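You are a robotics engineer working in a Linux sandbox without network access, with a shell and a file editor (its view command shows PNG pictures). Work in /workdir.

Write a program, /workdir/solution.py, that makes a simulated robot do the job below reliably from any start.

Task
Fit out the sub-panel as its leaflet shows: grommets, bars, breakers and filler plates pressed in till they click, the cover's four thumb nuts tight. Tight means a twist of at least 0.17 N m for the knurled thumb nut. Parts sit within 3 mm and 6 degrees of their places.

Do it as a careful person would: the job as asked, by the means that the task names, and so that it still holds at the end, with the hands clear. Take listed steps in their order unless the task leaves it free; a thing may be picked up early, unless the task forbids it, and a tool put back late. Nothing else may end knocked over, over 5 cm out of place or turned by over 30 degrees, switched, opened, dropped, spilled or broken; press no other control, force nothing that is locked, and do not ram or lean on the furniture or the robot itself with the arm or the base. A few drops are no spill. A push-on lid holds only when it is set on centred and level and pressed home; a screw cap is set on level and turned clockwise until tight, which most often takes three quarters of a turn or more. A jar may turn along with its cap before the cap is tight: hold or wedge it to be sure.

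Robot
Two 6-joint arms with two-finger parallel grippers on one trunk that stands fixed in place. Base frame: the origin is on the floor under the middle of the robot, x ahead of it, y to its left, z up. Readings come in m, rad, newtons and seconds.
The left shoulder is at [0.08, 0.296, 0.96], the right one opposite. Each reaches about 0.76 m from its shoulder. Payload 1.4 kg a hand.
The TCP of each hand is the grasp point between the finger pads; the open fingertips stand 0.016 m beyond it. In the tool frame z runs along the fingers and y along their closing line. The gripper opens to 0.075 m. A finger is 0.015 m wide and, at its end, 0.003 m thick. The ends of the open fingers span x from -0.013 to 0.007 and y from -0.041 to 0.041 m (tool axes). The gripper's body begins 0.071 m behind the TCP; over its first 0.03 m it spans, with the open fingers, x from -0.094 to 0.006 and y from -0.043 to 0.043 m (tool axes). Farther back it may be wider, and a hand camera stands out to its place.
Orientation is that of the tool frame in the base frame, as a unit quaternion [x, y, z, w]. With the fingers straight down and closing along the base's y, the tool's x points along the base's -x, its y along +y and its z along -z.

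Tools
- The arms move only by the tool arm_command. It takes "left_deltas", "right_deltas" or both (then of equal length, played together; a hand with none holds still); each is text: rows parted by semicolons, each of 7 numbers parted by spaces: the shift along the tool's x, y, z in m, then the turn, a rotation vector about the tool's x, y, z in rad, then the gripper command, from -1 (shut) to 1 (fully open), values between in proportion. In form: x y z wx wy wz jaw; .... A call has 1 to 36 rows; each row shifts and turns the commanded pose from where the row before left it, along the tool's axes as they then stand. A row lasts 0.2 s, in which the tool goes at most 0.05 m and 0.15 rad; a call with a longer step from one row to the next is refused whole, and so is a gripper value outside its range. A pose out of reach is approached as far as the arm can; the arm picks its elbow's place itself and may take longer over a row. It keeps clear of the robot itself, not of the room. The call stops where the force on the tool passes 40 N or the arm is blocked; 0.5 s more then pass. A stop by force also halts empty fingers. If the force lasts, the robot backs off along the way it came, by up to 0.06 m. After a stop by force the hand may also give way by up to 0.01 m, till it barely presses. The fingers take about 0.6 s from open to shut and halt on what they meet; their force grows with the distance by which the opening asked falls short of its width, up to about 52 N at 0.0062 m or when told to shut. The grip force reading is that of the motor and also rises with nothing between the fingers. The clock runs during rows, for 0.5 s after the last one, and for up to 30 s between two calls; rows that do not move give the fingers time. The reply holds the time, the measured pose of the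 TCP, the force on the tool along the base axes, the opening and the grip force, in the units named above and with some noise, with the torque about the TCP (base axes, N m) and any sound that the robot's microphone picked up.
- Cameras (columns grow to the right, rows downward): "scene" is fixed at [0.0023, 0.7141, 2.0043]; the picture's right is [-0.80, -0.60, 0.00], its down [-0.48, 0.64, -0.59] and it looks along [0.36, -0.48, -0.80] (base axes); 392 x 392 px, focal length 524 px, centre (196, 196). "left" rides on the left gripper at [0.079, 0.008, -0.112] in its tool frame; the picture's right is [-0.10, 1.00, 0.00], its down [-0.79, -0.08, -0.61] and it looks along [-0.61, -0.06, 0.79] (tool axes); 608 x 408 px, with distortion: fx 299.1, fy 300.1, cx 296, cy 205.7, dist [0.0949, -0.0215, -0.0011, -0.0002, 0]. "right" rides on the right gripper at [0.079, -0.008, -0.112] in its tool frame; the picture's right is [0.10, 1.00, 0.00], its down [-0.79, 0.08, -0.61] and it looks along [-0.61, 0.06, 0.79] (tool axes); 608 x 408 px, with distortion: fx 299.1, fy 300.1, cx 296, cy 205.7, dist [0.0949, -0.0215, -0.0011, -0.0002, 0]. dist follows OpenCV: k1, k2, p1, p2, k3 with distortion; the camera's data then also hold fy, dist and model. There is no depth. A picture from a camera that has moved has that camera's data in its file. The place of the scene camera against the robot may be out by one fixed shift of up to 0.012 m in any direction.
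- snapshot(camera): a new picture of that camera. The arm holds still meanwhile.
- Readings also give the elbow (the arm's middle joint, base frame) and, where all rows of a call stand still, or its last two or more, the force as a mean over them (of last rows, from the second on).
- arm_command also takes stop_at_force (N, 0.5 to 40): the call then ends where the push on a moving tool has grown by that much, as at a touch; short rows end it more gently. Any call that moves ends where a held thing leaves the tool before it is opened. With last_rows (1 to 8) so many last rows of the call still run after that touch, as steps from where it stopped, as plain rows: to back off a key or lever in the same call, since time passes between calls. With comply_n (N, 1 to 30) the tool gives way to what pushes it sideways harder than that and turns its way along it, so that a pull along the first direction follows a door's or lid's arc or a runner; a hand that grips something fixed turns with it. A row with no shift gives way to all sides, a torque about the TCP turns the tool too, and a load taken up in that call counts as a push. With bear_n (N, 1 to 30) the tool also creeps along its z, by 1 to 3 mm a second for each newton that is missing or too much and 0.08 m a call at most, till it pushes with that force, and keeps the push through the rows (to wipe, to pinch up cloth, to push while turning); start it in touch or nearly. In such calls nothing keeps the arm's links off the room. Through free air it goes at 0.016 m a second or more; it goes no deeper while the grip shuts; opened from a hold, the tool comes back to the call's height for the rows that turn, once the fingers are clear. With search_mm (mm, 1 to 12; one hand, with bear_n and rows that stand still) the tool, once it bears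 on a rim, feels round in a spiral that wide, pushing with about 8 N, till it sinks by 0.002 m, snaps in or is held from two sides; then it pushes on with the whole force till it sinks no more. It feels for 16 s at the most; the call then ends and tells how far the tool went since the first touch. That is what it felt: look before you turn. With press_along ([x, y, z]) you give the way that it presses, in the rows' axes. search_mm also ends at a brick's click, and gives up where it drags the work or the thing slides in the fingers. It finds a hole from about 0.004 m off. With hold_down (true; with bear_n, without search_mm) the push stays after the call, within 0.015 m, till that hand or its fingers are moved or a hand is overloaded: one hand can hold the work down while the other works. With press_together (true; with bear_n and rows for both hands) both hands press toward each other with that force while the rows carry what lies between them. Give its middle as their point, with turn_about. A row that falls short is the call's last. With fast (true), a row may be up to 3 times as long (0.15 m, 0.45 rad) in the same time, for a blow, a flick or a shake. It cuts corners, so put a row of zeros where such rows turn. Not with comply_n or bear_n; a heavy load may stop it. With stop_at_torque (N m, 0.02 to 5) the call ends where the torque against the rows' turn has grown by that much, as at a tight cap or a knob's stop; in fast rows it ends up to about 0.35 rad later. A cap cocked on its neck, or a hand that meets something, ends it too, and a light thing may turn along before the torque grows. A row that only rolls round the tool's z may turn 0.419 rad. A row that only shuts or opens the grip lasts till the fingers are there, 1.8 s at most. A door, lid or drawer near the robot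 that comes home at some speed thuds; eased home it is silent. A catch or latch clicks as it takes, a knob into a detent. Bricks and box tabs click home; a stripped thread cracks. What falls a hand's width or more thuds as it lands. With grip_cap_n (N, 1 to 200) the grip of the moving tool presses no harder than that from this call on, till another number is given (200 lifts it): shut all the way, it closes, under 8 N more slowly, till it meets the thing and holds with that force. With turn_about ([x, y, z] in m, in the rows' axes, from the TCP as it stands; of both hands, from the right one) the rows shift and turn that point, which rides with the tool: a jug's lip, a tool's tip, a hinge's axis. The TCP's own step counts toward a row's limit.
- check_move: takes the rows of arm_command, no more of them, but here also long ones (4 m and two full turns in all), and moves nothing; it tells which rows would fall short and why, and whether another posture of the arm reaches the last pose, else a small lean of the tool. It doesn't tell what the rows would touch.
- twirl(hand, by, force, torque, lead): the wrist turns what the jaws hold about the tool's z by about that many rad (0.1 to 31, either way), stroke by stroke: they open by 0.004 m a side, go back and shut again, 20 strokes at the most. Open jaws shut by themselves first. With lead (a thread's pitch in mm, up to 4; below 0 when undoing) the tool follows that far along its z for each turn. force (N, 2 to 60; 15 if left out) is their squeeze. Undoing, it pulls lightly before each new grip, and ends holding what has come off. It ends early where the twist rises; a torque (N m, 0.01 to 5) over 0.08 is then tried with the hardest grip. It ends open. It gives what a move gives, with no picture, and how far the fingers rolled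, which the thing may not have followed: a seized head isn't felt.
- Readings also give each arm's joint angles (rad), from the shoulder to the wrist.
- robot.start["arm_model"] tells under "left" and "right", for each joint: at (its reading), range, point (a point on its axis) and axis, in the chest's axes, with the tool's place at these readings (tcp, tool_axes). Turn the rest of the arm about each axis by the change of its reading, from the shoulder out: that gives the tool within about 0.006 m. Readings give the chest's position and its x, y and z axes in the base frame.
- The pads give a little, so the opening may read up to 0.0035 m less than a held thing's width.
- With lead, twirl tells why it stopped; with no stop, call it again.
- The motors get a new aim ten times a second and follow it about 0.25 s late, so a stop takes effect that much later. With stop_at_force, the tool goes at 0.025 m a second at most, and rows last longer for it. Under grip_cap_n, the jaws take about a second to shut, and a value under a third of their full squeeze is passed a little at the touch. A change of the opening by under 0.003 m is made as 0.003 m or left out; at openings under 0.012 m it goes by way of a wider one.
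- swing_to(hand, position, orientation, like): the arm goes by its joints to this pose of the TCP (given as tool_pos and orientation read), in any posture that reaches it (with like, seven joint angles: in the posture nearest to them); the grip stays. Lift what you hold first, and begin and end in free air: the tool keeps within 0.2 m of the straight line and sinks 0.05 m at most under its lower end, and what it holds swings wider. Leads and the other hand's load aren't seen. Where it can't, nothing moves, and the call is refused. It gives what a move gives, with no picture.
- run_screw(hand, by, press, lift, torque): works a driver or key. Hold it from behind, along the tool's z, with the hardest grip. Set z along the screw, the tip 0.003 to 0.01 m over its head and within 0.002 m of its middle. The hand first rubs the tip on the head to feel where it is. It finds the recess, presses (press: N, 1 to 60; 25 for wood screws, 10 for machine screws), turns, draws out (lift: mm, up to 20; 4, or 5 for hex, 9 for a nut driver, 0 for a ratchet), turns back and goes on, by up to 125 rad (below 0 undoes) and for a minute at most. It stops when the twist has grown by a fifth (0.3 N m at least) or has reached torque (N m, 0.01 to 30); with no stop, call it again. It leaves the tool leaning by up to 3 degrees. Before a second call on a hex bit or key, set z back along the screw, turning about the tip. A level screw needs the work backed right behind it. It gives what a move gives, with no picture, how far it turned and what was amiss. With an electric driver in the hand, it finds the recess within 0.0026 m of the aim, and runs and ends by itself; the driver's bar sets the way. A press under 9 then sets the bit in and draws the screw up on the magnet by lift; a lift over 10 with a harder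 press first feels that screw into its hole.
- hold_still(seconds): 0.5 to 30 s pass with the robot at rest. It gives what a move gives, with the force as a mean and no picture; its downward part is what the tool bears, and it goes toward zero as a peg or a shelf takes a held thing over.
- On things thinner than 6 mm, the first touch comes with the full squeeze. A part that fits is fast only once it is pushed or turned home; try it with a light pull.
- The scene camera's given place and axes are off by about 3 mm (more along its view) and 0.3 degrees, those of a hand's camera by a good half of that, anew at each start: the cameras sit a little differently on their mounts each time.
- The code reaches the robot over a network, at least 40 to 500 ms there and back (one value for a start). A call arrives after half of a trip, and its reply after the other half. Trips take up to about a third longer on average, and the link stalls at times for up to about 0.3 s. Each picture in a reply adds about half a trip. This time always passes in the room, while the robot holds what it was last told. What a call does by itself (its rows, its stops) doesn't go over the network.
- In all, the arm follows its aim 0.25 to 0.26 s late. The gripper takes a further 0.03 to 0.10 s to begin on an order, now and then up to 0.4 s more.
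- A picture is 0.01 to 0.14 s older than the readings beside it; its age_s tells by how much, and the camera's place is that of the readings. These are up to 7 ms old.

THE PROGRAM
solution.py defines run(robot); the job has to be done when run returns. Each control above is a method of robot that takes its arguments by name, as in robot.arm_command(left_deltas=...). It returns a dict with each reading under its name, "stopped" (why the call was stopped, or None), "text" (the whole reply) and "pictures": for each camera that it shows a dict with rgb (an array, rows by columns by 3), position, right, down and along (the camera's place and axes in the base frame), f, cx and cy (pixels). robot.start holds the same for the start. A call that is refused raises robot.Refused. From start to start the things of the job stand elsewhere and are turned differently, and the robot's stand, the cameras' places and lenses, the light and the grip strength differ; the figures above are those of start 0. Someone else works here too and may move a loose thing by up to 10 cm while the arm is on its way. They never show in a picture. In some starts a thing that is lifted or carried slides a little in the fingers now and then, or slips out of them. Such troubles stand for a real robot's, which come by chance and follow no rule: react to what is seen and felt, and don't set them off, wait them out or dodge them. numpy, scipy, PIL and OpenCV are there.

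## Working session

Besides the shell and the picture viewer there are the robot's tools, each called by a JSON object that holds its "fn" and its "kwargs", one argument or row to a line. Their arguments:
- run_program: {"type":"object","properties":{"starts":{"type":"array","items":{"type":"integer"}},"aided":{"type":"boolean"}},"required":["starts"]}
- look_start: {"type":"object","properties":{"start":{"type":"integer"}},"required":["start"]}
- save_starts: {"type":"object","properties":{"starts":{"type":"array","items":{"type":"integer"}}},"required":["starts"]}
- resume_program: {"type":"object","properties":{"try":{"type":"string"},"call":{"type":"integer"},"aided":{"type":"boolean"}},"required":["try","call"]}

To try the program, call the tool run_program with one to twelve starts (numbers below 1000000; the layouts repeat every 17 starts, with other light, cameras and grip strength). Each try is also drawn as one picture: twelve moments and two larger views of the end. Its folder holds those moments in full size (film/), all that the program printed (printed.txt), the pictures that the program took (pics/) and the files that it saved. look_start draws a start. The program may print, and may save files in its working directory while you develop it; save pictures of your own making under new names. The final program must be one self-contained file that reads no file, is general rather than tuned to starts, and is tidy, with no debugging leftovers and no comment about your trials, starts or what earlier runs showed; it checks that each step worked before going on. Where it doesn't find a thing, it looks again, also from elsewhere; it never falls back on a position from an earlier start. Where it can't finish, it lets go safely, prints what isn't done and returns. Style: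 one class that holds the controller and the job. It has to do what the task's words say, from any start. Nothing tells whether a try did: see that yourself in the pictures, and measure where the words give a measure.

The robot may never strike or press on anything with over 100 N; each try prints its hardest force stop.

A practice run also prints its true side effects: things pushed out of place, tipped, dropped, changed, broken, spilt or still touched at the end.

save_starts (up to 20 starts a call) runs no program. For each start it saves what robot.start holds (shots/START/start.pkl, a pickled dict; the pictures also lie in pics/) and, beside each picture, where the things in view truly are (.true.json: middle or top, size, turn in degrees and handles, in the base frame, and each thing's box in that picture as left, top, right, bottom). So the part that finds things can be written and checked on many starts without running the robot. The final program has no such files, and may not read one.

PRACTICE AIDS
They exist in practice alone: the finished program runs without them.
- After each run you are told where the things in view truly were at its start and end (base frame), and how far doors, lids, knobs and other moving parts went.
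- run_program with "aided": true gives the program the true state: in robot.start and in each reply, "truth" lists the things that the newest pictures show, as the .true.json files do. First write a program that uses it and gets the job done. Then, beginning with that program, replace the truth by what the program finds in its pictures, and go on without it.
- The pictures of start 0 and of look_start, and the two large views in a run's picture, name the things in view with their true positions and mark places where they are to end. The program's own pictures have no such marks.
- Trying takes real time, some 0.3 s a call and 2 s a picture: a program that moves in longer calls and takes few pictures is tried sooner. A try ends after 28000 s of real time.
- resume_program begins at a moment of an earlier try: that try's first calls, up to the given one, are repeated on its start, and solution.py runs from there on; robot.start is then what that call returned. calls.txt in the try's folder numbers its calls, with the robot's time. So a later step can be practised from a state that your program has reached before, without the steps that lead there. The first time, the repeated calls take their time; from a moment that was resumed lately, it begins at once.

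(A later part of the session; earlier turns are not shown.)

```bash
cd /workdir; cat src/b_vision.py
```

```text
# ---------------------------------------------------------------- solid models and their fit to pictures

PAINTS = dict(wood=(165, 130, 92), board=(140, 100, 50), steel=(128, 128, 130), black=(48, 45, 42), hole=(40, 28, 16),
              copper=(215, 120, 65), white=(205, 198, 185), metal=(175, 172, 166), green=(40, 120, 50),
              red=(190, 45, 40), blue=(45, 85, 175), brass=(200, 155, 50), yellow=(215, 160, 25), hand=(55, 53, 50))
PAINT = {name: i for i, name in enumerate(PAINTS)}
COLOURS = [PAINT[name] for name in ('green', 'red', 'blue', 'yellow', 'copper')]
TINT = np.log(np.array(list(PAINTS.values()), float) + 20)
OPPONENT = np.array([[1 / 3, 1 / 3, 1 / 3], [0.9, -0.9, 0], [0.45, 0.45, -0.9]])


def solid(paint, corners, step=2.5, edges=True):
    """A convex solid, with marks spread along its edges."""
    pts = np.array(corners, float) / 1000
    hull = ConvexHull(pts)
    planes, face = np.unique(np.round(hull.equations, 6) + 0.0, axis=0, return_inverse=True)
    marks = []
    for i, neighbours in enumerate(hull.neighbors if edges else []):
        for j in neighbours:
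            if i < j and face[i] != face[j]:
                a, b = pts[list(set(hull.simplices[i]) & set(hull.simplices[j]))]
                count = max(1, round(norm(b - a) * 1000 / step))
                for t in (np.arange(count) + 0.5) / count:
                    marks.append([*(a + t * (b - a)), *(b - a) / norm(b - a), *planes[face[i], :3], *planes[face[j], :3]])
    low, high = pts.min(0), pts.max(0)
    return NS(paint=PAINT[paint], planes=planes, pts=pts, faces=pts[hull.simplices], normals=hull.equations[:, :3],
              low=low, high=high, radius=norm(pts - (low + high) / 2).max(), marks=np.array(marks).reshape(-1, 12))


def box(paint, x, y, z, foot=0, top=0, **options):
    """x and y are spans, or lengths about zero; the foot and the top may be chamfered."""
    x, y = [np.array((-v / 2, v / 2) if np.isscalar(v) else v) for v in (x, y)]
    levels = (z[0], foot), (z[0] + foot, 0), (z[1] - top, 0), (z[1], top)
    return solid(paint, np.unique(np.vstack([grid(x + (c, -c), y + (c, -c), [h]) for h, c in levels]), axis=0), **options)


def rod(paint, at, diameter, span, axis=Z, sides=16, **options):
    angle = (np.arange(sides) + 0.5) * 2 * np.pi / sides
    radius = np.resize(diameter, 2) / 2 / np.cos(np.pi / sides) ** 0.67
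    pts = np.array([(at[0] + r * np.cos(a), at[1] + r * np.sin(a), h) for a in angle for r, h in zip(radius, span)])
    return solid(paint, pts[:, {Z: [0, 1, 2], Y: [0, 2, 1]}[axis]], **options)


def shape(solids):
    low, high = np.min([s.low for s in solids], 0), np.max([s.high for s in solids], 0)
    return NS(solids=solids, marks=np.vstack([s.marks for s in solids]), low=low, high=high, corners=grid(*zip(low, high)),
              owner=np.concatenate([np.full(len(s.marks), i) for i, s in enumerate(solids)]),
              mids=np.array([(s.low + s.high) / 2 for s in solids]), radii=np.array([s.radius for s in solids]))


def shell(solids, spacing):
    """Points all over the surface of some solids."""
    pts = [s.pts for s in solids]
    for corners in np.vstack([s.faces for s in solids]):
        n = int(np.ceil(2 * norm(corners - np.roll(corners, 1, 0)).max() / spacing))
        share = grid(np.arange(n + 1), np.arange(n + 1)) / n
        pts.append(corners[0] + share[share.sum(1) <= 1] @ (corners[1:] - corners[0]))
    pts = np.vstack(pts)
    return pts[np.unique(np.round(pts / spacing), axis=0, return_index=True)[1]]


def gaps(things, pts, far=0.02):
    """How far each point is from the nearest of a list of (shape, pose); below zero inside one."""
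    if pts.size > 300000 and len(pts) > 1:
        return np.concatenate([gaps(things, half, far) for half in np.array_split(pts, 2)])
    flat = np.ascontiguousarray(pts.reshape(-1, 3).T)
    out, low, high = np.full(flat.shape[1], far), flat.min(1, initial=9) - far, flat.max(1, initial=-9) + far
    for model, T in things:
        corners = put(T, model.corners)
        if (corners.min(0) < high).all() and (corners.max(0) > low).all():
            local = T[:3, :3].T @ (flat - T[:3, 3:])
            near = np.flatnonzero((np.abs(local - model.corners.mean(0)[:, None]) < (model.high - model.low)[:, None] / 2 + far).all(0))
            local = local[:, near]
            for s in model.solids if len(near) else ():
                if s.high[Z] - s.low[Z] > 4e-4:
                    out[near] = np.minimum(out[near], (s.planes[:, :3] @ local + s.planes[:, 3:]).max(0))
    return out.reshape(pts.shape[:-1])


def cast(scene, rays):
    """The nearest hit of each camera ray on a list of (shape, pose in the camera's frame)."""
    n = len(rays)
    hit = NS(depth=np.full(n, 9.0), thing=np.full(n, -1), solid=np.full(n, -1), paint=np.full(n, -1),
             normal=np.zeros((n, 3)))
    length2 = (rays ** 2).sum(1)
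    for k, (model, T) in enumerate(scene):
        eye, local = -T[:3, 3] @ T[:3, :3], rays @ T[:3, :3]
        rel = model.mids - eye
        near = (rel ** 2).sum(1)[:, None] - np.maximum(rel @ local.T, 0) ** 2 / length2 < model.radii[:, None] ** 2
        for i in np.flatnonzero(near.any(1)):
            s, idx = model.solids[i], np.flatnonzero(near[i])
            slope = s.planes[:, :3] @ local[idx].T + 1e-12
            t = -(s.planes[:, :3] @ eye + s.planes[:, 3])[:, None] / slope
            enter = np.where(slope < 0, t, -9)
            first = enter.max(0)
            ok = (first < np.where(slope > 0, t, 9).min(0)) & (first > 0) & (first < hit.depth[idx])
            if ok.any():
                idx = idx[ok]
                hit.depth[idx], hit.thing[idx], hit.solid[idx], hit.paint[idx] = first[ok], k, i, s.paint
                hit.normal[idx] = s.planes[enter[:, ok].argmax(0), :3] @ T[:3, :3].T
    return hit


def develop(picture):
    """A picture freed of its distortion, with the camera's pose as it was read."""
    (h, w), f, centre = picture['rgb'].shape[:2], picture['f'], np.array([picture['cx'], picture['cy']])
    lens = np.array([[f, 0, centre[0]], [0, picture.get('fy', f), centre[1]], [0, 0, 1]])
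    f *= 1.06
    ideal = np.array([[f, 0, centre[0]], [0, f, centre[1]], [0, 0, 1]])
    distortion = np.array(picture.get('dist', np.zeros(5)), float)
    mx, my = cv2.initUndistortRectifyMap(lens, distortion, None, ideal, (w, h), cv2.CV_32FC1)
    rgb = cv2.remap(picture['rgb'].astype(np.float32), mx, my, cv2.INTER_CUBIC, borderMode=cv2.BORDER_REPLICATE)
    axes = Rotation.from_matrix(np.array([picture[key] for key in ('right', 'down', 'along')]).T)
    return NS(log=np.log(cv2.GaussianBlur(rgb.clip(0, 255), (0, 0), 0.8) + 20), f=f, centre=centre, size=np.array([w, h]),
              rgb=rgb.clip(0, 255).astype(np.uint8),  #dbg
              valid=(mx > 1) & (mx < w - 2) & (my > 3) & (my < h - 2), read=frame(picture['position'], axes.as_rotvec()))


def pixels(view, P):
    return P[..., :2] / np.maximum(P[..., 2:], 1e-3) * view.f + view.centre


def rays_at(view, uv):
    return np.c_[(uv - view.centre) / view.f, np.ones(len(uv))]


def sample(image, uv):
    flat = np.asarray(uv, np.float32).reshape(-1, 2)
    where = np.vstack([flat, np.zeros((256 - len(flat) % 256, 2), np.float32)]).reshape(-1, 256, 2)
    out = cv2.remap(image, where, None, cv2.INTER_LINEAR, borderMode=cv2.BORDER_REPLICATE)
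    return out.reshape(-1, *image.shape[2:])[:len(flat)].reshape(*uv.shape[:-1], *image.shape[2:])


def outline(view, model, T, others=()):
    """The edge marks of a model that the camera can see, with the colour step expected across each."""
    m, R = model.marks, T[:3, :3]
    P = put(T, m[:, :3])
    front_a, front_b = (m[:, 6:9] @ R.T * P).sum(1) < 0, (m[:, 9:] @ R.T * P).sum(1) < 0
    smooth = (m[:, 6:9] * m[:, 9:]).sum(1) > 0.85
    uv = pixels(view, P)
    inside = (P[:, Z] > 0.02) & (uv > 3).all(1) & (uv < view.size - 4).all(1)
    idx = np.flatnonzero(np.where(smooth, front_a != front_b, front_a | front_b) & inside)
    idx = idx[view.valid[uv[idx, 1].astype(int), uv[idx, 0].astype(int)]]
    P, uv = P[idx], uv[idx]
    along = pixels(view, P + m[idx, 3:6] @ R.T * 1e-3) - uv
    span = norm(along) + 1e-9
    normal = along[:, ::-1] * (-1, 1) / span[:, None]
    hit = cast([(model, T), *others], rays_at(view, np.vstack([uv + normal * d for d in (-0.15, 0.15, -2, 2)])))
    thing, owner, depth, paint, face = (a.reshape(4, len(idx), *a.shape[1:])
                                        for a in (hit.thing, hit.solid, hit.depth, hit.paint, hit.normal))
    before = depth < P[:, Z] - 0.002
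    own = ((thing[:2] == 0) & (owner[:2] == model.owner[idx]) & (np.abs(depth[:2] - P[:, Z]) < 0.002)).any(0)
    covered = before[:2].any(0) | ((thing[2:] != 0) & before[2:]).any(0)
    differs = (paint[2] != paint[3]) | ((face[2] * face[3]).sum(1) < 0.8) | (np.abs(depth[2] - depth[3]) > 0.012)
    clean = (paint[0] == paint[2]) & (paint[1] == paint[3])
    keep = own & ~covered & differs & clean & (span > 0.25e-3 * view.f / P[:, Z])
    step = np.where((paint[2:] >= 0).all(0)[:, None], TINT[paint[3]] - TINT[paint[2]], 0) @ OPPONENT.T
    return NS(idx=idx[keep], pts=m[idx[keep], :3], normal=normal[keep], step=step[keep], uv=uv[keep])


def matches(view, marks, uv, reach):
    """For each mark: how far across its edge the picture's edge lies, and how sure that is.

    A lens blurs light, not its logarithm, so each profile is bent back; it keeps its span."""
    t = np.arange(-reach - 1.5, reach + 1.6, 0.5)
    profile = sample(view.log, uv[:, None] + marks.normal[:, None] * t[:, None])
    span = np.ptp(profile, axis=1, keepdims=True) + 1e-3
    profile = np.exp(1.4 * (profile - profile.max(1, keepdims=True))) * span / -np.expm1(-1.4 * span) @ OPPONENT.T
    slope, t = profile[:, 2:] - profile[:, :-2], t[1:-1]
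    size = norm(marks.step)[:, None]
    signed = np.maximum((slope * (marks.step / (size + 1e-9))[:, None]).sum(2), 0)
    r = np.where(size > 0.45, signed, np.abs(slope[..., 0]))
    peak = (r[:, 1:-1] >= r[:, :-2]) & (r[:, 1:-1] > r[:, 2:])
    merit = peak * np.sqrt(r[:, 1:-1]) * np.exp(-0.5 * (t[1:-1] / (0.8 * reach)) ** 2)
    k, found = merit.argmax(1) + 1, merit.max(1) > 0
    a, b, c = (r[np.arange(len(k)), k + d] for d in (-1, 0, 1))
    offset = t[k] + 0.25 * (a - c) / np.minimum(a - 2 * b + c, -1e-6)
    return found * offset, found * b ** 2 / (b ** 2 + 0.04 ** 2)


def jacobian(view, T, marks):
    """Pixels across each edge per small shift and turn of the model in its own axes."""
    P = put(T, marks.pts)
    g = np.c_[marks.normal, -(marks.normal * P[:, :2]).sum(1) / P[:, Z]] * (view.f / P[:, 2:]) @ T[:3, :3]
    return np.c_[g, np.cross(marks.pts, g)]


def fit(view, model, T, others=(), prior=None, reaches=(8, 5, 3, 2, 1.5), centre=None):
    """Draw a model's pose in the camera's frame onto the picture's edges; None if too little of it shows."""
    prior = stiffness(0.02, 0.2) if prior is None else prior
    back = inv(T if centre is None else centre)
    for reach in reaches:
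        marks = outline(view, model, T, others)
        if len(marks.idx) < 10:
            return None
        for _ in range(3):
            offset, sure = matches(view, marks, pixels(view, put(T, marks.pts)), reach)
            J, away, d = jacobian(view, T, marks), twist(back @ T), np.zeros(6)
            for scale in (reach, reach / 2, reach / 3):
                w = sure / (1 + ((offset - J @ d) / scale) ** 2) ** 2 / 4
                info = J.T @ (J * w[:, None])
                d = np.linalg.solve(info + prior, J.T @ (w * offset) - prior @ away)
            T = T @ untwist(d)
    good = sure * np.exp(-0.5 * ((offset - J @ d) / 0.7) ** 2)
    return NS(T=T, info=info, score=good.mean(), count=len(good), marks=marks, good=good)


def stiffness(shift, turn, at=np.eye(4)):
    """The information matrix of a pose that is known to within these spreads at a frame that it carries."""
    carry = np.kron(np.eye(2), at[:3, :3].T) @ np.block([[np.eye(3), np.cross(at[:3, 3], np.eye(3))], [np.zeros((3, 3)), np.eye(3)]])
    return carry.T @ np.diag(1 / np.r_[np.resize(shift, 3), np.resize(turn, 3)] ** 2) @ carry


# Lightness, warmth and greenness of each paint against the table's wood, and their spreads.
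LOOKS = dict(wood=((-0.05, 0, 0), (0.22, 0.06, 0.015)), board=((-0.34, 0.12, 0.02), (0.2, 0.07, 0.017)),
             steel=((-0.1, -0.33, -0.025), (0.34, 0.08, 0.013)), black=((-0.55, -0.32, -0.022), (0.42, 0.1, 0.013)),
             hole=((-1.3, 0.1, -0.01), (0.25, 0.15, 0.035)), copper=((-0.1, 0.35, -0.06), (0.35, 0.18, 0.035)),
             white=((0.42, -0.28, -0.013), (0.3, 0.07, 0.012)), metal=((0.2, -0.33, -0.02), (0.28, 0.07, 0.012)),
             green=((-0.45, -0.33, 0.33), (0.5, 0.14, 0.12)), red=((-0.2, 0.42, -0.35), (0.45, 0.26, 0.11)),
             blue=((-0.15, -0.97, -0.08), (0.4, 0.25, 0.035)), brass=((0, 0.37, 0.16), (0.4, 0.12, 0.05)),
             yellow=((0, 0.55, 0.23), (0.27, 0.22, 0.08)), hand=((-0.8, -0.2, -0.02), (0.25, 0.09, 0.015)))
COARSE = 2


def coarse_pixels(view):
    return grid(np.arange(0, view.size[1], COARSE), np.arange(0, view.size[0], COARSE))[:, ::-1].astype(float)


def tones(view):
    """Lightness, warmth and greenness of each pixel of a coarse grid."""
    return view.log[::COARSE, ::COARSE] @ np.array([[1 / 3, 1, -0.5], [1 / 3, 0, 1], [1 / 3, -1, -0.5]])


def wood_tone(views, usual=None):
    """The commonest warm tone where the views look onto the table, or the commonest one near a usual tone."""
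    seen = []
    for view in views:
        rays = rays_at(view, coarse_pixels(view)) @ view.pose[:3, :3].T
        spot = view.pose[:3, 3] + rays * ((TABLE_Z - view.pose[Z, 3]) / np.minimum(rays[:, 2:], -1e-3))
        near = (np.abs(spot[:, :2] - (0.42, 0)) < (0.24, 0.55)).all(1) & view.valid[::COARSE, ::COARSE].ravel()
        seen.append(tones(view).reshape(-1, 3)[near])
    seen = np.vstack(seen)
    wood = start = np.quantile(seen, (0.6, 0.85, 0.5), axis=0).diagonal() if usual is None else usual
    for spread in ((1, 0.08, 0.012), (1, 0.06, 0.012), (0.5, 0.06, 0.012), (0.4, 0.05, 0.012), (0.3, 0.05, 0.012)):
        w = np.exp(-0.5 * (((seen - wood) / spread) ** 2).sum(1))
        wood = (w @ seen + 200 * start) / (w.sum() + 200)
    return wood


def rate_paints(view):
    """How well each paint suits each pixel of a coarse grid; the table sets the white balance, and glare has no hue."""
    features = (tones(view) - wood_tone([view], view.hand.wood)).astype(np.float32)
    trust = np.where(view.log[::COARSE, ::COARSE].max(-1, keepdims=True) > np.log(268), np.float32((1, 0.2, 0.01)), 1)
    suits = np.stack([-2.5 * np.log1p((trust * ((features - mean) / spread) ** 2).sum(-1) / 4) - 0.3 * np.log(spread.prod())
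                      for mean, spread in np.array([LOOKS[name] for name in PAINTS], np.float32)], -1)
    return np.maximum(suits - suits.max(-1, keepdims=True), -4).astype(np.float16)


def speckles(model, count):
    """Points spread over a model's open surface: place, normal, paint and the area that each stands for."""
    random, rows = np.random.default_rng(0), []
    areas = [norm(np.cross(s.faces[:, 1] - s.faces[:, 0], s.faces[:, 2] - s.faces[:, 0])) / 2 for s in model.solids]
    worth = [4 if s.paint in COLOURS else 1 for s in model.solids]
    for s, area, k in zip(model.solids, areas, worth):
        n = int(np.ceil(count * k * area.sum() / sum(a.sum() for a in areas)))
        which = np.searchsorted(np.cumsum(area) / area.sum(), (np.arange(n) + 0.5) / n)
        pts = np.einsum('nk,nki->ni', random.dirichlet((1, 1, 1), n), s.faces[which])
        above = pts + s.normals[which] * 4e-4
        free = np.all([(above @ o.planes[:, :3].T + o.planes[:, 3]).max(1) > 0 for o in model.solids], 0)
        rows.append(np.c_[pts, s.normals[which], np.full(n, s.paint), np.full(n, area.sum() / n)][free])
    return np.vstack(rows)


def explain(view, scene, afresh=True):
    """Note on a view's coarse grid the depth of the known things (shape, pose) and how well their paints suit it."""
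    size = view.suits.shape[:2]
    if afresh:
        view.depth, view.known = np.float32(9) * view.valid[::COARSE, ::COARSE], view.suits[..., 0].astype(np.float32)
        view.depth[[0, -1]] = view.depth[:, [0, -1]] = 0
    for model, T in scene:
        T = inv(view.pose) @ T
        corners = put(T, model.corners)
        uv = pixels(view, corners) / COARSE if corners[:, Z].min() > 0.01 else np.array([(0, 0), view.size])
        (u0, v0), (u1, v1) = (np.clip(limit, 0, size[::-1]).astype(int) for limit in (uv.min(0), uv.max(0) + 2))
        v, u = grid(np.arange(v0, v1), np.arange(u0, u1)).T
        hit = cast([(model, T)], rays_at(view, np.c_[u, v] * COARSE))
        near = (hit.thing >= 0) & (hit.depth < view.depth[v, u])
        v, u = v[near], u[near]
        view.depth[v, u], view.known[v, u] = hit.depth[near], view.suits[v, u, hit.paint[near]]


def exact_gain(view, model, pose):
    """How much better a view is explained with one more thing in it."""
    trial = NS(**{**vars(view), 'depth': view.depth.copy(), 'known': view.known.copy()})
    explain(trial, [(model, pose)], afresh=False)
    return (trial.known - view.known).sum()


def gains(view, dots, poses):
    """For each pose: how much better the picture is explained with the thing there, and the pixels seen."""
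    T = (inv(view.pose) @ poses).astype(np.float32)
    dots = dots.astype(np.float32)
    P = T[:, :3, :3] @ dots[:, :3].T + T[:, :3, 3:]
    facing = -(np.einsum('nji,nj->ni', T[:, :3, :3], T[:, :3, 3]) @ dots[:, 3:6].T + (dots[:, :3] * dots[:, 3:6]).sum(1))
    depth = np.maximum(P[:, Z], 0.01)
    u, v = (((P[:, i] / depth * view.f + view.centre[i]) / COARSE + 0.5).clip(0, view.depth.shape[1 - i] - 1).astype(int)
            for i in (X, Y))
    area = np.maximum(facing, 0) * dots[:, 7] * view.f ** 2 / depth ** 3 * (depth < view.depth[v, u] + 0.003)
    return (area * (view.suits[v, u, dots[:, 6].astype(int)] - view.known[v, u])).sum(1), area.sum(1)


def edge_gains(view, marks, poses, blur):
    """For each pose in the camera's frame: how much of the expected edges the picture shows there."""
    soft = cv2.GaussianBlur(view.log, (0, 0), blur) @ OPPONENT.T.astype(np.float32)
    use = np.arange(len(marks.idx))[::len(marks.idx) // 200 + 1]
    size, uv = norm(marks.step[use]), pixels(view, put(poses, marks.pts[use]))
    step = sample(soft, uv + blur * marks.normal[use]) - sample(soft, uv - blur * marks.normal[use])
    agree = np.where(size > 0.45, (step * marks.step[use]).sum(-1) / (size + 1e-9), np.abs(step[..., 0]))
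    return np.sqrt((agree * sample(view.valid.astype(np.float32), uv)).clip(0, 0.25)).sum(-1) / max(len(use), 1)


def seek(view, model, T, others, prior):
    """Like fit, for a pose that may be as far off as the prior allows: the best of several starts."""
    marks, random = outline(view, model, T, others), np.random.default_rng(0)
    if len(marks.idx) < 10:
        return None
    spread = np.linalg.cholesky(np.linalg.inv(prior))
    draws = random.normal(size=(1500, 6))
    for blur, size in ((3, 0.3), (2, 0.12), (1.2, 0)):
        merit = edge_gains(view, marks, T @ untwist(draws @ spread.T), blur) - 0.002 * (draws ** 2).sum(1)
        spots, best = pixels(view, put(T @ untwist(draws @ spread.T), marks.pts[::len(marks.pts) // 8])), []
        for _ in range(12 if size else 3):
            best.append(merit.argmax())
            merit[norm(spots - spots[best[-1]]).mean(1) < 1.2 * blur + 1] = -9
        draws = (draws[best][:, None] + size * random.normal(size=(len(best), 60 if size else 1, 6))).reshape(-1, 6)
    fits = [fit(view, model, start, others, prior, (4, 2.5, 1.5, 1.5), T) for start in [T, *(T @ untwist(draws @ spread.T))]]
    return max(filter(None, fits), key=lambda found: found.score * found.count ** 0.3, default=None)
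```

```bash
cd /workdir; cat src/i_act.py
```

```text
    # ------------------------------------------------------------ looking

    def survey(self, attempt=0):
        """Look over the table with both hands, calibrate the arms on the panel and find the parts."""
        views = []
        for hand in self.hands if not attempt else ():
            self.fit_mount(self.view_of(hand, self.robot.start['pictures'][hand.name]))
        for hand in self.hands:
            if hand.astray:
                self.regain(hand)
            hand.jaw = -1
            self.move(hand, [self.home(hand)])
        for hand in self.hands:
            for heading, reach, height, lean in SURVEY:
                heading = np.radians(heading - 10 * attempt) * hand.side
                at = 0.06 + reach * np.cos(heading), 0.3 * hand.side + reach * np.sin(heading), height
                self.move(hand, [self.joints(hand, aimed(at, heading, np.radians(lean)))])
                views.append(self.snapshot(hand))
            hand.wood = wood_tone(views[-len(SURVEY):])
            self.move(hand, [self.home(hand)])
        self.survey_panel(views)
        for view in views: keep(self, view, 'survey')  #dbg
        self.bounds = [(BACKDROP, self.panel), (CLUTTER, self.panel)]
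        self.search(6, views=views)
        self.bounds.pop()
        for _ in range(2):
            if any(map(self.missing, KINDS.values())):
                self.search(4, views=views)
        self.lay_out(views)

    def survey_panel(self, views):
        """Find the panel in the first views and calibrate both arms on it."""
        spotted = [(view, found) for view in views if (found := self.spot_panel(view))]
        for view, found in sorted(spotted, key=lambda pair: pair[1].score):
            self.panel = view.pose @ found.T
            self.sight_panel(view, found)
        for doubt in (0.04, 0.015) if spotted else ():
            self.calibrate()
            self.sightings = []
            for view in views:
                self.check_panel(self.locate(view), doubt)
        if len({sighting.hand.name for sighting in self.sightings}) < 2:
            raise Setback('the panel does not show to both hands')
        self.calibrate()

    def check_panel(self, view, doubt=0.0):
        """Sight the panel where a view shows it, allowing for so much doubt about the way the camera points."""
        back = inv(view.pose)
        problem = view, PANEL, back @ self.panel, [(model, back @ T) for model, T in self.scene()[2:]]
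        found = fit(*problem)
        if doubt and found and found.score < 0.56:
            found = seek(*problem, stiffness(0.006, doubt, inv(self.panel) @ view.pose @ frame((0, 0, -0.05))))
        if found and found.score > (0.5 if doubt else 0.46) and found.count > 250:
            self.sight_panel(view, found)
        return found

    def look(self, hand, tag=''):
        """A new picture; where it shows the panel, it adds to the calibration."""
        self.carry()
        view, count = self.snapshot(hand), len(self.sightings)
        found = self.check_panel(view)
        if len(self.sightings) > count:
            off = twist(inv(self.panel) @ view.pose @ found.T)  #dbg
            self.calibrate()
            self.locate(view)
            self.carry()
            log(f'   panel {found.score:.2f} {found.count}', (off * 1000).round(1), (twist(inv(self.panel) @ view.pose @ found.T) * 1000).round(1))  #dbg
        keep(self, view, tag)  #dbg
        return view

    def vantages(self, hand, spot, distances):
        """Clear postures that have a spot in the free half of the picture, and the camera's pose at each."""
        toward = np.arctan2(*(spot - hand.arm.links[0])[[Y, X]])
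        heading, lean, roll, ahead = grid(toward + np.radians([-60, -30, 0, 30, 60]), np.radians([-20, 0, 18, 36, 54, 72]),
                                          np.radians([-100, -50, 0, 50, 100]), distances).T
        tools = aimed(spot, heading, lean, roll) @ frame(np.outer(ahead, (0.25, 0, -1)) - (0.045, 0, 0))
        postures = self.joints(hand, tools)
        high = put(tools, np.vstack([WRIST.corners, PAD]))[..., Z].min(1) > TABLE_Z + 0.1
        postures = postures[high & (slack(hand.arm, postures) > 0.15)]
        postures = postures[self.room_along(hand, postures) > 0.012] if len(postures) else postures
        return postures, self.tool(hand, postures) @ self.camera_mount(hand)

    def in_sight(self, camera, spots, without=None):
        """Which of these spots a camera at this pose would see."""
        back = inv(camera)
        P = put(back, spots)
        rays = P / np.maximum(P[:, 2:], 1e-3)
        framed = (np.abs(rays[:, :2]) < (0.85, 0.58)).all(1) & ((rays[:, Y] < -0.17) | (np.abs(rays[:, X]) > 0.25 + 0.6 * rays[:, Y]))
        things = self.scene(without)[1:] + [(TRUNK, np.eye(4))]
        framed[framed] = cast([(model, back @ T) for model, T in things], rays[framed]).depth > P[framed, Z] - 0.003
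        return framed

    def search(self, count, near=None, views=None):
        """Look for the parts that are not known, about a spot or all over, wherever the given views show the least."""
        log('SEARCH', count, near, [k.name for k in KINDS.values() if self.missing(k)])  #dbg
        spots = self.surface(0.02, 0)
        reach = np.min([norm((spots - hand.arm.links[0])[:, :2]) for hand in self.hands], 0)
        spots = spots[(gaps(self.scene()[1:], spots) > 0.008) & (reach < 0.76) & (spots[:, X] > 0.14)]
        hints = np.reshape(self.doubts if near is None else near, (-1, 1, 3))
        need = np.exp(-(norm((spots - hints)[..., :2]) / 0.12) ** 2).max(0, initial=0.6 * (near is None))
        views = [] if views is None else views

        def shown(camera, spots):
            return self.in_sight(camera, spots) * (0.28 / norm(spots - camera[:3, 3])).clip(0, 0.9) ** 2

        for view in views:
            need *= 1 - shown(view.pose, spots)
        for _ in range(count):
            spot = spots[self.random.choice(len(spots), p=need ** 4 / (need ** 4).sum())]
            some = spots[self.random.choice(len(spots), 150, p=need ** 2 / (need ** 2).sum())]
            options = [(hand, *option) for hand in self.hands if not hand.held
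                       for option in zip(*self.vantages(hand, spot, (0.14, 0.22, 0.3)))]
            options = [options[i] for i in self.random.permutation(len(options))[:60]]
            if options:
                hand, posture, _ = max(options, key=lambda option: shown(option[2], some).sum())
                with suppress(NoRoom):
                    self.rest(self.other(hand))
                    hand.jaw = -1
                    self.travel(hand, posture)
                    views.append(self.look(hand, 'search'))
                    need *= 1 - shown(views[-1].pose, spots)
            need *= 1 - 0.5 * (norm(spots - spot) < 0.04)
        self.find_parts(views)

    def carry(self):
        for hand in self.hands:
            if hand.held:
                hand.held.pose = self.tool(hand) @ inv(hand.grip.tool)

    def held_pose(self, view, hand, tool, shift, turn):
        """Fit the held part to a view, from a grip and with so much sliding and turning between the pads."""
        part, mount = hand.held, self.camera_mount(hand)
        others = hand_shapes(hand.width, inv(mount), PALM) + self.around(view, part.pose, part)
        prior = stiffness((shift, 0.0004, shift), (0.01, turn, 0.01), tool @ frame(PAD))
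        return seek(view, part.kind.model, inv(tool @ mount), others, prior)

    def fit_held(self, view, hand):
        """See how a part sits in the fingers. Depth is hard to judge, so it takes strong signs to believe that it has slid."""
        mount, best = self.camera_mount(hand), None
        for spreads in ((0.0005, 0.04) if hand.grip.seen else (0.0015, 0.012), (0.005, 0.02), (0.007, 0.25)):
            found = self.held_pose(view, hand, hand.grip.tool, *spreads)
            if found:  #dbg
                log(f'   held {found.score:.2f} {found.count}', (twist(inv(hand.grip.tool @ frame(PAD)) @ inv(mount @ found.T) @ frame(PAD)) * 1000).round(1))  #dbg
            if found and found.score > (best.score + 0.1 if best else 0.3):
                best = found
            if best and best.score > 0.5:
                break
        if best:
            hand.grip.tool, hand.grip.seen = inv(mount @ best.T), hand.grip.seen or best.score > 0.4
            self.carry()
        return bool(best)

    def check_ends(self, view, hand):
        """A breaker's ends look much alike from afar: make sure that the held one is the right way round."""
        tools = about(Z, np.array([0, np.pi])) @ hand.grip.tool
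        fits = [self.held_pose(view, hand, tool, 0.002, 0.02) for tool in tools]
        log('   ends', [round((found.good - 0.35).sum()) for found in fits if found])  #dbg
        if all(fits) and (fits[1].good - 0.35).sum() > (fits[0].good - 0.35).sum() + 5:
            hand.grip.tool, hand.grip.seen = tools[1], False
            self.carry()
            raise Setback('the breaker is held end for end')

    # ------------------------------------------------------------ taking, handing over and standing a part

    def take(self, hand, part, grip):
        """Bring the fingers round a part and shut them; if they miss it, they open and withdraw."""
        pad = grip.tool @ frame(PAD)
        if self.reach(hand, part.pose @ grip.tool):
            off = twist(inv(part.pose @ pad) @ self.tool(hand) @ frame(PAD)) * (1, 0, 1, 0, 1, 0)
            self.set_jaw(hand, 0, grip_cap_n=200)
            log(f'   closed {hand.width * 1000:.1f} of {grip.width * 1000:.1f}', self.reading[hand.name + '_grip_force'])  #dbg
            if -0.0045 < hand.width - grip.width < 0.002 + 1.5 * grip.extra:
                hand.held, hand.grip = part, NS(**{**vars(grip), 'tool': pad @ untwist(off) @ frame(-PAD), 'seen': False, 'lay': part.pose})
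                return True
            self.set_jaw(hand, max(hand.width, grip.width + grip.extra) + 0.012)
        self.withdraw(hand)
        return False

    def check_hold(self, hand):
        if hand.held and hand.width < hand.grip.width - 0.006:
            self.forget(hand.held)
            hand.held, self.lost = None, self.tool(hand)[:3, 3]
            raise Setback('the part has left the fingers')

    def let_go(self, hand, spare):
        self.carry()
        hand.held = None
        self.set_jaw(hand, hand.grip.width + hand.grip.extra + spare)

    def inspect(self, hand, part, postures):
        """Look closely at a part, from one of these postures or else from a vantage; gives the view if all lies as was thought."""
        spot, dots = put(part.pose, part.kind.middle), put(part.pose, part.kind.few[:, :3])
        self.rest(self.other(hand))
        merits = np.minimum(slack(hand.arm, postures) / 10, self.room_along(hand, postures)).clip(-1, 0.012)
        if merits.max(initial=0) < 0.003:
            postures, cameras = self.vantages(hand, spot, (0.06, 0.1, 0.15, 0.22))
            merits = [self.in_sight(camera, dots, part).mean() / norm(camera[:3, 3] - spot) for camera in cameras]
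        if not len(merits):
            raise NoRoom('there is no clear view of the part')
        self.travel(hand, postures[np.argmax(merits)])
        view = self.look(hand, 'inspect')
        return view if self.review(view, part) else self.search(2, spot, [view])

    def pick(self, plan):
        """Check a part by eye and take it, unless it turns out to lie otherwise than was planned for."""
        hand, part, grip = plan.hand, plan.part, plan.grip
        part.pose, hand.jaw = plan.pose, min(1, 2 * (grip.width + grip.extra + 0.01) / FULL_OPENING - 1)
        tools = part.pose @ grip.tool @ frame(np.outer((0.06, 0.04, 0.02, 0), -UP))
        view = self.inspect(hand, part, self.joints(hand, lifted(tools, (TABLE_Z + 0.105 - tools[:, Z, 3]).clip(0.02 * np.arange(4), 0.1))))
        if not view or self.identify([self.read_paints(view, part)], part):
            return
        if self.ease(hand, part.pose[None], subset(grip, None), self.obstacles(part)) < 0.5 * plan.ease:
            return
        if not self.take(hand, part, grip):
            self.forget(part)
            self.lost = put(part.pose, part.kind.middle)
            raise Setback('the fingers missed the part')
        self.withdraw(hand)
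        if not grip.extra:
            self.fit_held(self.look(hand, 'held'), hand)

    def hand_over(self, hand, step):
        taker, part, grip = self.other(hand), hand.held, step.grip
        self.rest(taker)
        self.travel(hand, self.joints(hand, step.pose @ hand.grip.tool))
        self.carry()
        self.set_jaw(taker, grip.width + 0.012)
        self.travel(taker, self.joints(taker, self.way_out(taker, part.pose @ grip.tool)[1]))
        view = self.look(taker, 'offer')
        others = hand_shapes(hand.width, inv(view.pose) @ self.tool(hand), PALM)
        found = seek(view, part.kind.model, inv(view.pose) @ part.pose, others, stiffness(0.003, 0.025, frame(part.kind.middle)))
        if found: log(f'   offered {found.score:.2f} {found.count}', (twist(inv(part.pose) @ view.pose @ found.T) * 1000).round(1))  #dbg
        if found and found.score > 0.3:
            part.pose = view.pose @ found.T
        if not self.take(taker, part, grip):
            raise Setback('the other hand missed the part')
        self.let_go(hand, 0.012)
        self.withdraw(hand)
        self.rest(hand)
        self.fit_held(self.look(taker, 'taken'), taker)

    def stand(self, hand, step):
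        T = step.pose @ hand.grip.tool
        self.rest(self.other(hand))
        self.travel(hand, self.raised(hand, T, 0.05))
        self.slide(hand, lifted(T, 0.005))
        self.settle(hand, lifted(T, 0.005), 0.002)
        self.slide(hand, lifted(T, -0.003), 0.004, free=False)
        part = hand.held
        self.let_go(hand, 0.01)
        part.pose = frame((put(part.pose, part.kind.middle) - put(step.pose, part.kind.middle)) * (1, 1, 0)) @ step.pose
        self.withdraw(hand)
        self.recheck(self.look(hand, 'stood'), part)

    def put_down(self, hand, shapes=()):
        """Lay the held part on a free place that is clear of these shapes: in a way it can rest, else as it is held."""
        part, kind = hand.held, hand.held.kind
        held = [frame(turn=twist(aimed((0, 0, 0), 0, lean) @ inv(hand.grip.tool))[3:]) @ frame(-kind.middle) for lean in (0, 0.5)]
        lay = frame(turn=twist(hand.grip.lay)[3:]) @ frame(-kind.middle)
        for rests in ([lay] if hand.grip.extra else [rest.pose for rest in kind.rests], held):
            rests = [NS(pose=lifted(T, -put(T, kind.skin)[:, Z].min())) for T in rests]
            poses = np.concatenate([np.zeros((0, 4, 4))] + [poses for rest in rests for poses in self.stages(part, rest, shapes)])
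            score = self.ease(hand, poses, subset(hand.grip, None), self.obstacles(part))
            if score.any():
                return self.stand(hand, NS(pose=poses[score.argmax()]))
        if not shapes:
            raise Setback('there is no place to lay the part')
        self.put_down(hand)

    def holder(self):
        return next((hand for hand in self.hands if hand.held), None)

    def choose(self, task, parts):
        """The best way to pick up one of some parts for a task, with as few changes of grip as will do."""
        plan = NS(value=0, ease=0)
        for every, depth, enough in ((False, 0, 0.3), (False, 1, 0.1), (False, 2, 0.02), (True, 1, 0.02), (True, 2, 0)):
            plan = max([plan] + [self.best_pick(part, task, depth, every) for part in parts], key=lambda plan: plan.value)
            if plan.value > enough:
                break
        if plan.value: log(f'pick {task.kind.name} {plan.hand.name} depth {depth} value {plan.value:.2f} then {plan.step.how} ease {plan.ease:.2f}', put(plan.pose, task.kind.middle).round(3))  #dbg
        return plan

    def bring(self, task):
        """Get a part for a task into a hand, held so that it can be seated; gives the hand and the seat."""
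        for tries in range(16):
            hand = self.holder()
            if hand is None:
                parts = [part for part in self.loose() if part.kind is task.kind]
                plan = self.choose(task, parts)
                if plan.ease > 0.15 or not self.free(parts, task):
                    if not plan.value:
                        raise NoWay(f'no {task.kind.name} within reach')
                    self.pick(plan)
                continue
            if hand.held.kind is not task.kind or hand.grip.extra:
                self.put_down(hand)
                continue
            memo = {}
            for depth in range(3):
                (value,), (step,) = self.prospects(hand, hand.held, subset(hand.grip, None), task, depth, memo)
                if value > 0.1 * 0.4 ** depth * 0.6 ** tries:
                    break
            log(f'{step.how} {hand.name} depth {depth} value {value:.2f}')  #dbg
            if not value:
                self.put_down(hand)
            elif step.how == 'seat':
                return hand, inv(self.panel) @ step.pose
            else:
                self.hand_over(hand, step) if step.how == 'hand over' else self.stand(hand, step)
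        raise Setback('the part was not brought to its seat')
```

```bash
cd /workdir; cat src/j_seat.py src/k_run.py
```

```text
    # ------------------------------------------------------------ seating a part

    def seen_pose(self, view, thing, pose, at, spread):
        """Where a view shows a fixed thing (None: the panel), judged at one place on it."""
        back = inv(view.pose)
        others = [(model, back @ T) for model, T in self.scene(thing)[1 if thing else 2:]]
        found = fit(view, thing.kind.model if thing else PANEL, back @ pose, others, stiffness(spread, 0.004, at), (5, 3, 2, 1.5))
        if found: log(f'   local {found.score:.2f} {found.count}', (twist(inv(pose @ at) @ view.pose @ found.T @ at) * 1000).round(1))  #dbg
        return view.pose @ found.T if found and found.score > 0.45 and found.count > 80 else pose

    def sight_seat(self, hand, seat):
        """Look at the held part and at its seat (given on the panel); gives the tool's pose that would seat it."""
        view = self.look(hand, 'hover')
        if not self.fit_held(view, hand):
            raise Setback('the part does not show in the fingers')
        if hand.held.kind.name.endswith('breaker'):
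            self.check_ends(view, hand)
        panel = self.seen_pose(view, None, self.panel, seat, 0.001)
        for cover in self.parts if hand.held.kind.name == 'filler plate' else ():
            if cover.kind.name == 'cover':
                at = inv(cover.pose) @ self.panel @ seat
                shift = put(inv(panel) @ self.seen_pose(view, cover, cover.pose, at, 0.0015), at[:3, 3]) - seat[:3, 3]
                seat = frame(shift * (0.3, 1, 0)) @ seat
        return panel @ seat @ hand.grip.tool

    def hover(self, hand, seat):
        """Bring the held part as near over its seat as it can go untouched; gives the tool's pose that would seat it."""
        part, heights, sides = hand.held, np.arange(0.11, 0.011, -0.002), np.outer((0, 0.003, -0.003), self.panel[:3, X])
        poses = lifted(frame(sides)[:, None] @ self.panel @ seat, heights)
        room = gaps(self.scene(part)[1:], put(poses, part.kind.skin)).min(-1)
        clear = np.cumprod(room > 0.004, 1).sum(1)
        side = np.argmax(clear + (3, 0, 0))
        high, low = heights[clear[0] - 1] + 0.003, heights[clear[side] - 1]
        self.rest(self.other(hand))
        self.travel(hand, self.raised(hand, lifted(self.panel @ seat @ hand.grip.tool, high), 0.02))
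        for step in range(2):
            T = self.sight_seat(hand, seat)
            for height in (high, low)[:1 + step * bool(side)]:
                goal = lifted(frame(sides[side]) @ T, height)
                self.slide(hand, goal)
                self.settle(hand, goal, 0.001, self.foot(hand))
        return T

    @staticmethod
    def foot(hand):
        return inv(hand.grip.tool)[:3, 3]

    def lower(self, hand, T):
        """Let the held part down over its place till a light push sinks it no more; gives its height."""
        point = self.foot(hand)
        lowest, stalls = self.miss(hand, T, point)[Z], 0
        trace = []  #dbg
        while stalls < 3 and lowest > -0.006:
            if stalls < 2:
                self.correct(hand, lifted(T, self.miss(hand, T, point)[Z] - 0.003 - 0.001 * stalls), point, 0, False)
            else:
                self.press(hand, T, np.outer((1, 2, 2), -UP), point)
            height = self.miss(hand, T, point)[Z]
            lowest, stalls = (height, 0) if height < lowest - 0.001 else (lowest, stalls + 1)
            trace.append(' '.join(map(str, (self.panel[:3, :3].T @ self.miss(hand, T, point) * 1000).round(1))) + ' |')  #dbg
        log('   down', len(trace), *trace[-2:])  #dbg
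        return self.miss(hand, T, point)[Z]

    def wiggle(self, hand, T, sway):
        """Rub the held part round over its seat under a light load, so that it drops in where it is caught on a rim."""
        angle, size = np.arange(34) * 0.55, np.r_[np.linspace(0.25, 1, 30), 0.75, 0.5, 0.25, 0] * sway
        self.press(hand, T, np.c_[size * np.cos(angle), size * np.sin(angle), np.full(34, -2.0)], self.foot(hand))
        log('   wiggled', (self.panel[:3, :3].T @ self.miss(hand, T, self.foot(hand)) * 1000).round(1))  #dbg
        return self.miss(hand, T, self.foot(hand))[Z]

    def enter(self, hand, seat, depth, sway):
        """Feel the held part into its seat; yields the tool's pose each time that it sinks to within a depth of it."""
        T, deflections = self.hover(hand, seat), 0
        for count, nudge in enumerate(NUDGES):
            if count:
                self.slide(hand, lifted(self.tool(hand), 0.008))
                T = self.sight_seat(hand, seat)
            aim = frame(self.panel[:3, :2] @ nudge) @ T
            self.settle(hand, lifted(aim, self.miss(hand, T, self.foot(hand))[Z]), 0.001, self.foot(hand), 5, 0.003)
            height = self.lower(hand, aim)
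            for _ in range(3):
                if sway and height > -0.0005:
                    before, height = height, self.wiggle(hand, aim, sway)
                    if height < depth or height > before - 0.0015:
                        break
                    height = self.lower(hand, aim)
            miss = self.miss(hand, T, self.foot(hand))
            if height < depth and norm(miss[:2]) < 0.005:
                yield frame(miss * (1, 1, 0)) @ T
            deflections += norm((miss - self.panel[:3, :2] @ nudge)[:2]) > 0.0045
            if deflections > 2:
                break

    def leave(self, hand, pose, spare):
        part = hand.held
        self.let_go(hand, spare)
        part.pose, part.fitted = pose, True
        self.withdraw(hand)
        return part

    def push_home(self, hand, seat):
        """Press the held part into its seat, ever harder till it clicks."""
        self.clicked, ramp = False, np.r_[np.linspace(0.1, 1, 10), 1, 1, 1, np.linspace(0.85, 0, 7)]
        depth = {'grommet': 0.006, 'filler plate': 0.003}.get(hand.held.kind.name, 0.004)
        for hardest, T in zip((25, 30, 36), self.enter(hand, seat, depth, SWAY)):
            for force in np.linspace(14, hardest, 3):
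                try:
                    self.press(hand, T, np.outer(force * ramp, -UP), self.foot(hand))
                except Setback:
                    self.check_hold(hand)
                    self.regain(hand)
                log(f'   thrust {force:.0f}', (self.panel[:3, :3].T @ self.miss(hand, T, self.foot(hand)) * 1000).round(1), np.degrees(twist(inv(self.panel @ seat) @ self.tool(hand) @ inv(hand.grip.tool))[3:]).round(1), self.clicked)  #dbg
                if self.clicked:
                    self.leave(hand, self.panel @ seat, 0.005)
                    return True
        return False

    def lay_cover(self, hand, seat):
        for _ in self.enter(hand, seat, 0.004, SWAY):
            cover = self.leave(hand, self.panel @ seat, 0.012)
            self.recheck(self.look(hand, 'laid'), cover)
            return True
        return False

    def start_nut(self, hand, seat):
        for _ in self.enter(hand, seat, 0.011, 0):
            self.leave(hand, self.panel @ seat, 0.012).turns = 0
            return True
        return False

    # ------------------------------------------------------------ winding a nut down

    def best_arc(self, nut):
        """The hand, and its poses in steps of 3 degrees clockwise, that turn a nut the farthest in one stroke."""
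        grips, best = grips_of(nut.kind.name), NS(value=0)
        tools = lifted((nut.pose @ about(Z, np.radians(np.arange(0, -720, -3))))[:, None] @ grips.tool, 0.001)
        for hand in self.hands:
            postures = self.joints(hand, tools[:120])
            free = (slack(hand.arm, postures) > 0.08) & (tools[0, :, Z, Z] < -0.4)
            free[free] = self.arm_room(hand, postures[free], self.obstacles(nut), 0.038) > 0.0015
            for bend, worth in ((0.8, 1), (0, 0.5)):
                run = np.zeros(len(grips.tool), int)
                for i, row in enumerate(np.tile(free & (postures[..., 2] > bend), (2, 1))):
                    run = np.minimum((run + 1) * row, 80)
                    value = run * worth * grips.worth * tools[0, :, Z, Z] ** 2
                    k = value.argmax()
                    if value[k] > best.value:
                        best = NS(value=value[k], hand=hand, tools=tools[i + 1 - run[k]:i + 1, k], grip=subset(grips, k))
        if best.value < 1:
            raise Setback('no hand can turn the nut')
        return best

    def grip_nut(self, hand, T, point, squeeze):
        self.settle(hand, T, 0.0012, point, tries=5)
        self.set_jaw(hand, 0, grip_cap_n=squeeze)
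        log(f'   nut gripped {hand.width * 1000:.1f}')  #dbg
        if abs(hand.width - 0.023) > 0.003:
            raise Setback('the nut is not between the fingers')

    def twist_on(self, hand):
        """The twist on a nut, as both the wrist's lag and the reading show it."""
        lag = (hand.aim - hand.q - hand.bias - STICTION)[5] * SPRINGS[5] / -self.tool(hand)[Z, Z]
        if lag > 0.15: log(f'   twist {lag:.2f}/{hand.moment[Z]:.2f}')  #dbg
        return min(lag, hand.moment[Z])

    def turn(self, hand, pieces, **options):
        """Turn the gripped nut along an arc, piece by piece; True as soon as it takes the full twist."""
        for piece in pieces:
            self.move(hand, self.joints(hand, piece), free=False, **options)
            if self.twist_on(hand) > TIGHT:
                return True
        return False

    def wind(self, nut):
        """Turn a nut down its stud stroke by stroke, till it takes the full twist."""
        arc = self.best_arc(nut)
        hand, point, limit, snug, tight = arc.hand, inv(arc.grip.tool)[:3, 3], max(9, nut.turns + 3), False, False
        log(f'   arc {hand.name} {len(arc.tools) * 3} lean {np.degrees(np.arccos(-arc.tools[0, Z, Z])):.0f}')  #dbg
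        self.rest(self.other(hand))
        hand.jaw = 2 * 0.038 / FULL_OPENING - 1
        self.travel(hand, self.raised(hand, arc.tools[0], 0.04))
        at = inv(self.panel) @ nut.pose
        tools = frame(put(self.seen_pose(self.look(hand, 'nut'), None, self.panel, at, 0.001), at[:3, 3]) - nut.pose[:3, 3]) @ arc.tools
        self.settle(hand, lifted(tools[0], 0.02), 0.002, point)
        self.slide(hand, tools[0])
        while nut.turns < limit:
            self.grip_nut(hand, tools[0], point, 35 if nut.turns < 5 and not snug else 200)
            if snug:
                tight, snug = self.turn(hand, tools[1:12, None]), False
            else:
                late = nut.turns + len(tools) / 120 > 5.3
                try:
                    pieces = np.array_split(tools[1:], late * len(tools) // 20 + 1)
                    snug = self.turn(hand, pieces, stop_at_torque=0.25 if late else 0.35) or nut.turns > 7
                except Setback:
                    snug = True
                log(f'   stroke {nut.turns:.1f}', hand.moment, ((hand.aim - hand.q) * 1000).round(), (self.miss(hand, tools[0], point) * 1000).round(1))  #dbg
            done = norm(twist(inv(tools) @ self.tool(hand))[:, 3:]).argmin()
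            nut.turns += (done + 1) / 120
            self.set_jaw(hand, 0.038, grip_cap_n=200)
            if hand.astray:
                self.regain(hand)
            if tight:
                break
            self.move(hand, self.joints(hand, tools[done::-1]))
        self.withdraw(hand)
        log(f'   wound {nut.turns:.1f}', tight)  #dbg
        return tight

    # ------------------------------------------------------------ the job

    def recover(self):
        """After a setback: get the hands free and under control, and look for what was lost."""
        for hand in self.hands:
            if hand.astray:
                self.regain(hand, 0.01)
            with suppress(Setback):
                self.check_hold(hand)
        if all(hand.held for hand in self.hands):
            self.let_go(self.hands[0], 0.012)
            self.withdraw(self.hands[0])
        if self.lost is not None:
            spot, self.lost = self.lost, None
            self.search(3, spot)

    def step(self, task):
        """One try at a step of the leaflet; True if it is done."""
        nut = next((part for part in self.parts if part.fitted and norm((part.pose - self.panel @ task.seat)[:3, 3]) < 0.005), None)
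        if task.kind.name == 'thumb nut' and nut:
            return self.wind(nut)
        if task.kind.name == 'neutral bar':
            self.gather()
        hand, seat = self.bring(task)
        checkpoint(self, 'brought')  #dbg
        if {'thumb nut': self.start_nut, 'cover': self.lay_cover}.get(task.kind.name, self.push_home)(hand, seat):
            return task.kind.name != 'thumb nut' or self.step(task)
        self.failures.append(self.panel @ seat @ hand.grip.tool)
        return False

    def do(self, task):
        """Try a step of the leaflet in ever more different ways; True if it is done."""
        trouble, self.failures = None, []
        for self.mishaps in range(7):
            try:
                if self.mishaps:
                    self.recover()
                if isinstance(trouble, NoWay):
                    if self.mishaps > 1:
                        family = next(family for family in FAMILIES if task.kind in family)
                        self.parts = [part for part in self.parts if part.fitted or self.mishaps < 4 and part.kind not in family]
                    self.search(8 if self.mishaps == 1 else 12)
                if self.holder() and self.mishaps in (2, 5):
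                    self.put_down(self.holder())
                trouble = None
                if self.step(task):
                    return True
                log('FAILED', task.place)  #dbg
            except (Setback, self.robot.Refused) as setback:
                log('SETBACK', task.place, setback)  #dbg
                trouble = setback
        return False

    def prepare(self):
        """Survey the table, from other places if that fails; False if the panel is not found."""
        for attempt in range(3):
            with suppress(Setback, self.robot.Refused):
                self.survey(attempt)
                return True
        return False

    def clear_away(self):
        """Lay down what is still held and take the hands out of the way."""
        for hand in self.hands * 3:
            with suppress(Setback, self.robot.Refused):
                self.lost = None
                self.recover()
                if hand.held:
                    self.put_down(hand)
                self.rest(hand)

    def work(self):
        """Follow the leaflet as far as it goes; gives the steps that are not done."""
        undone = list(LEAFLET)
        if self.prepare():
            while undone and self.do(undone[0]):
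                undone.pop(0)
            self.clear_away()
        return undone


def run(robot):
    undone = Job(robot).work()
    print('Not done: ' + ', '.join(f'{task.kind.name} ({task.place})' for task in undone) if undone else 'The panel is fitted out.')
```

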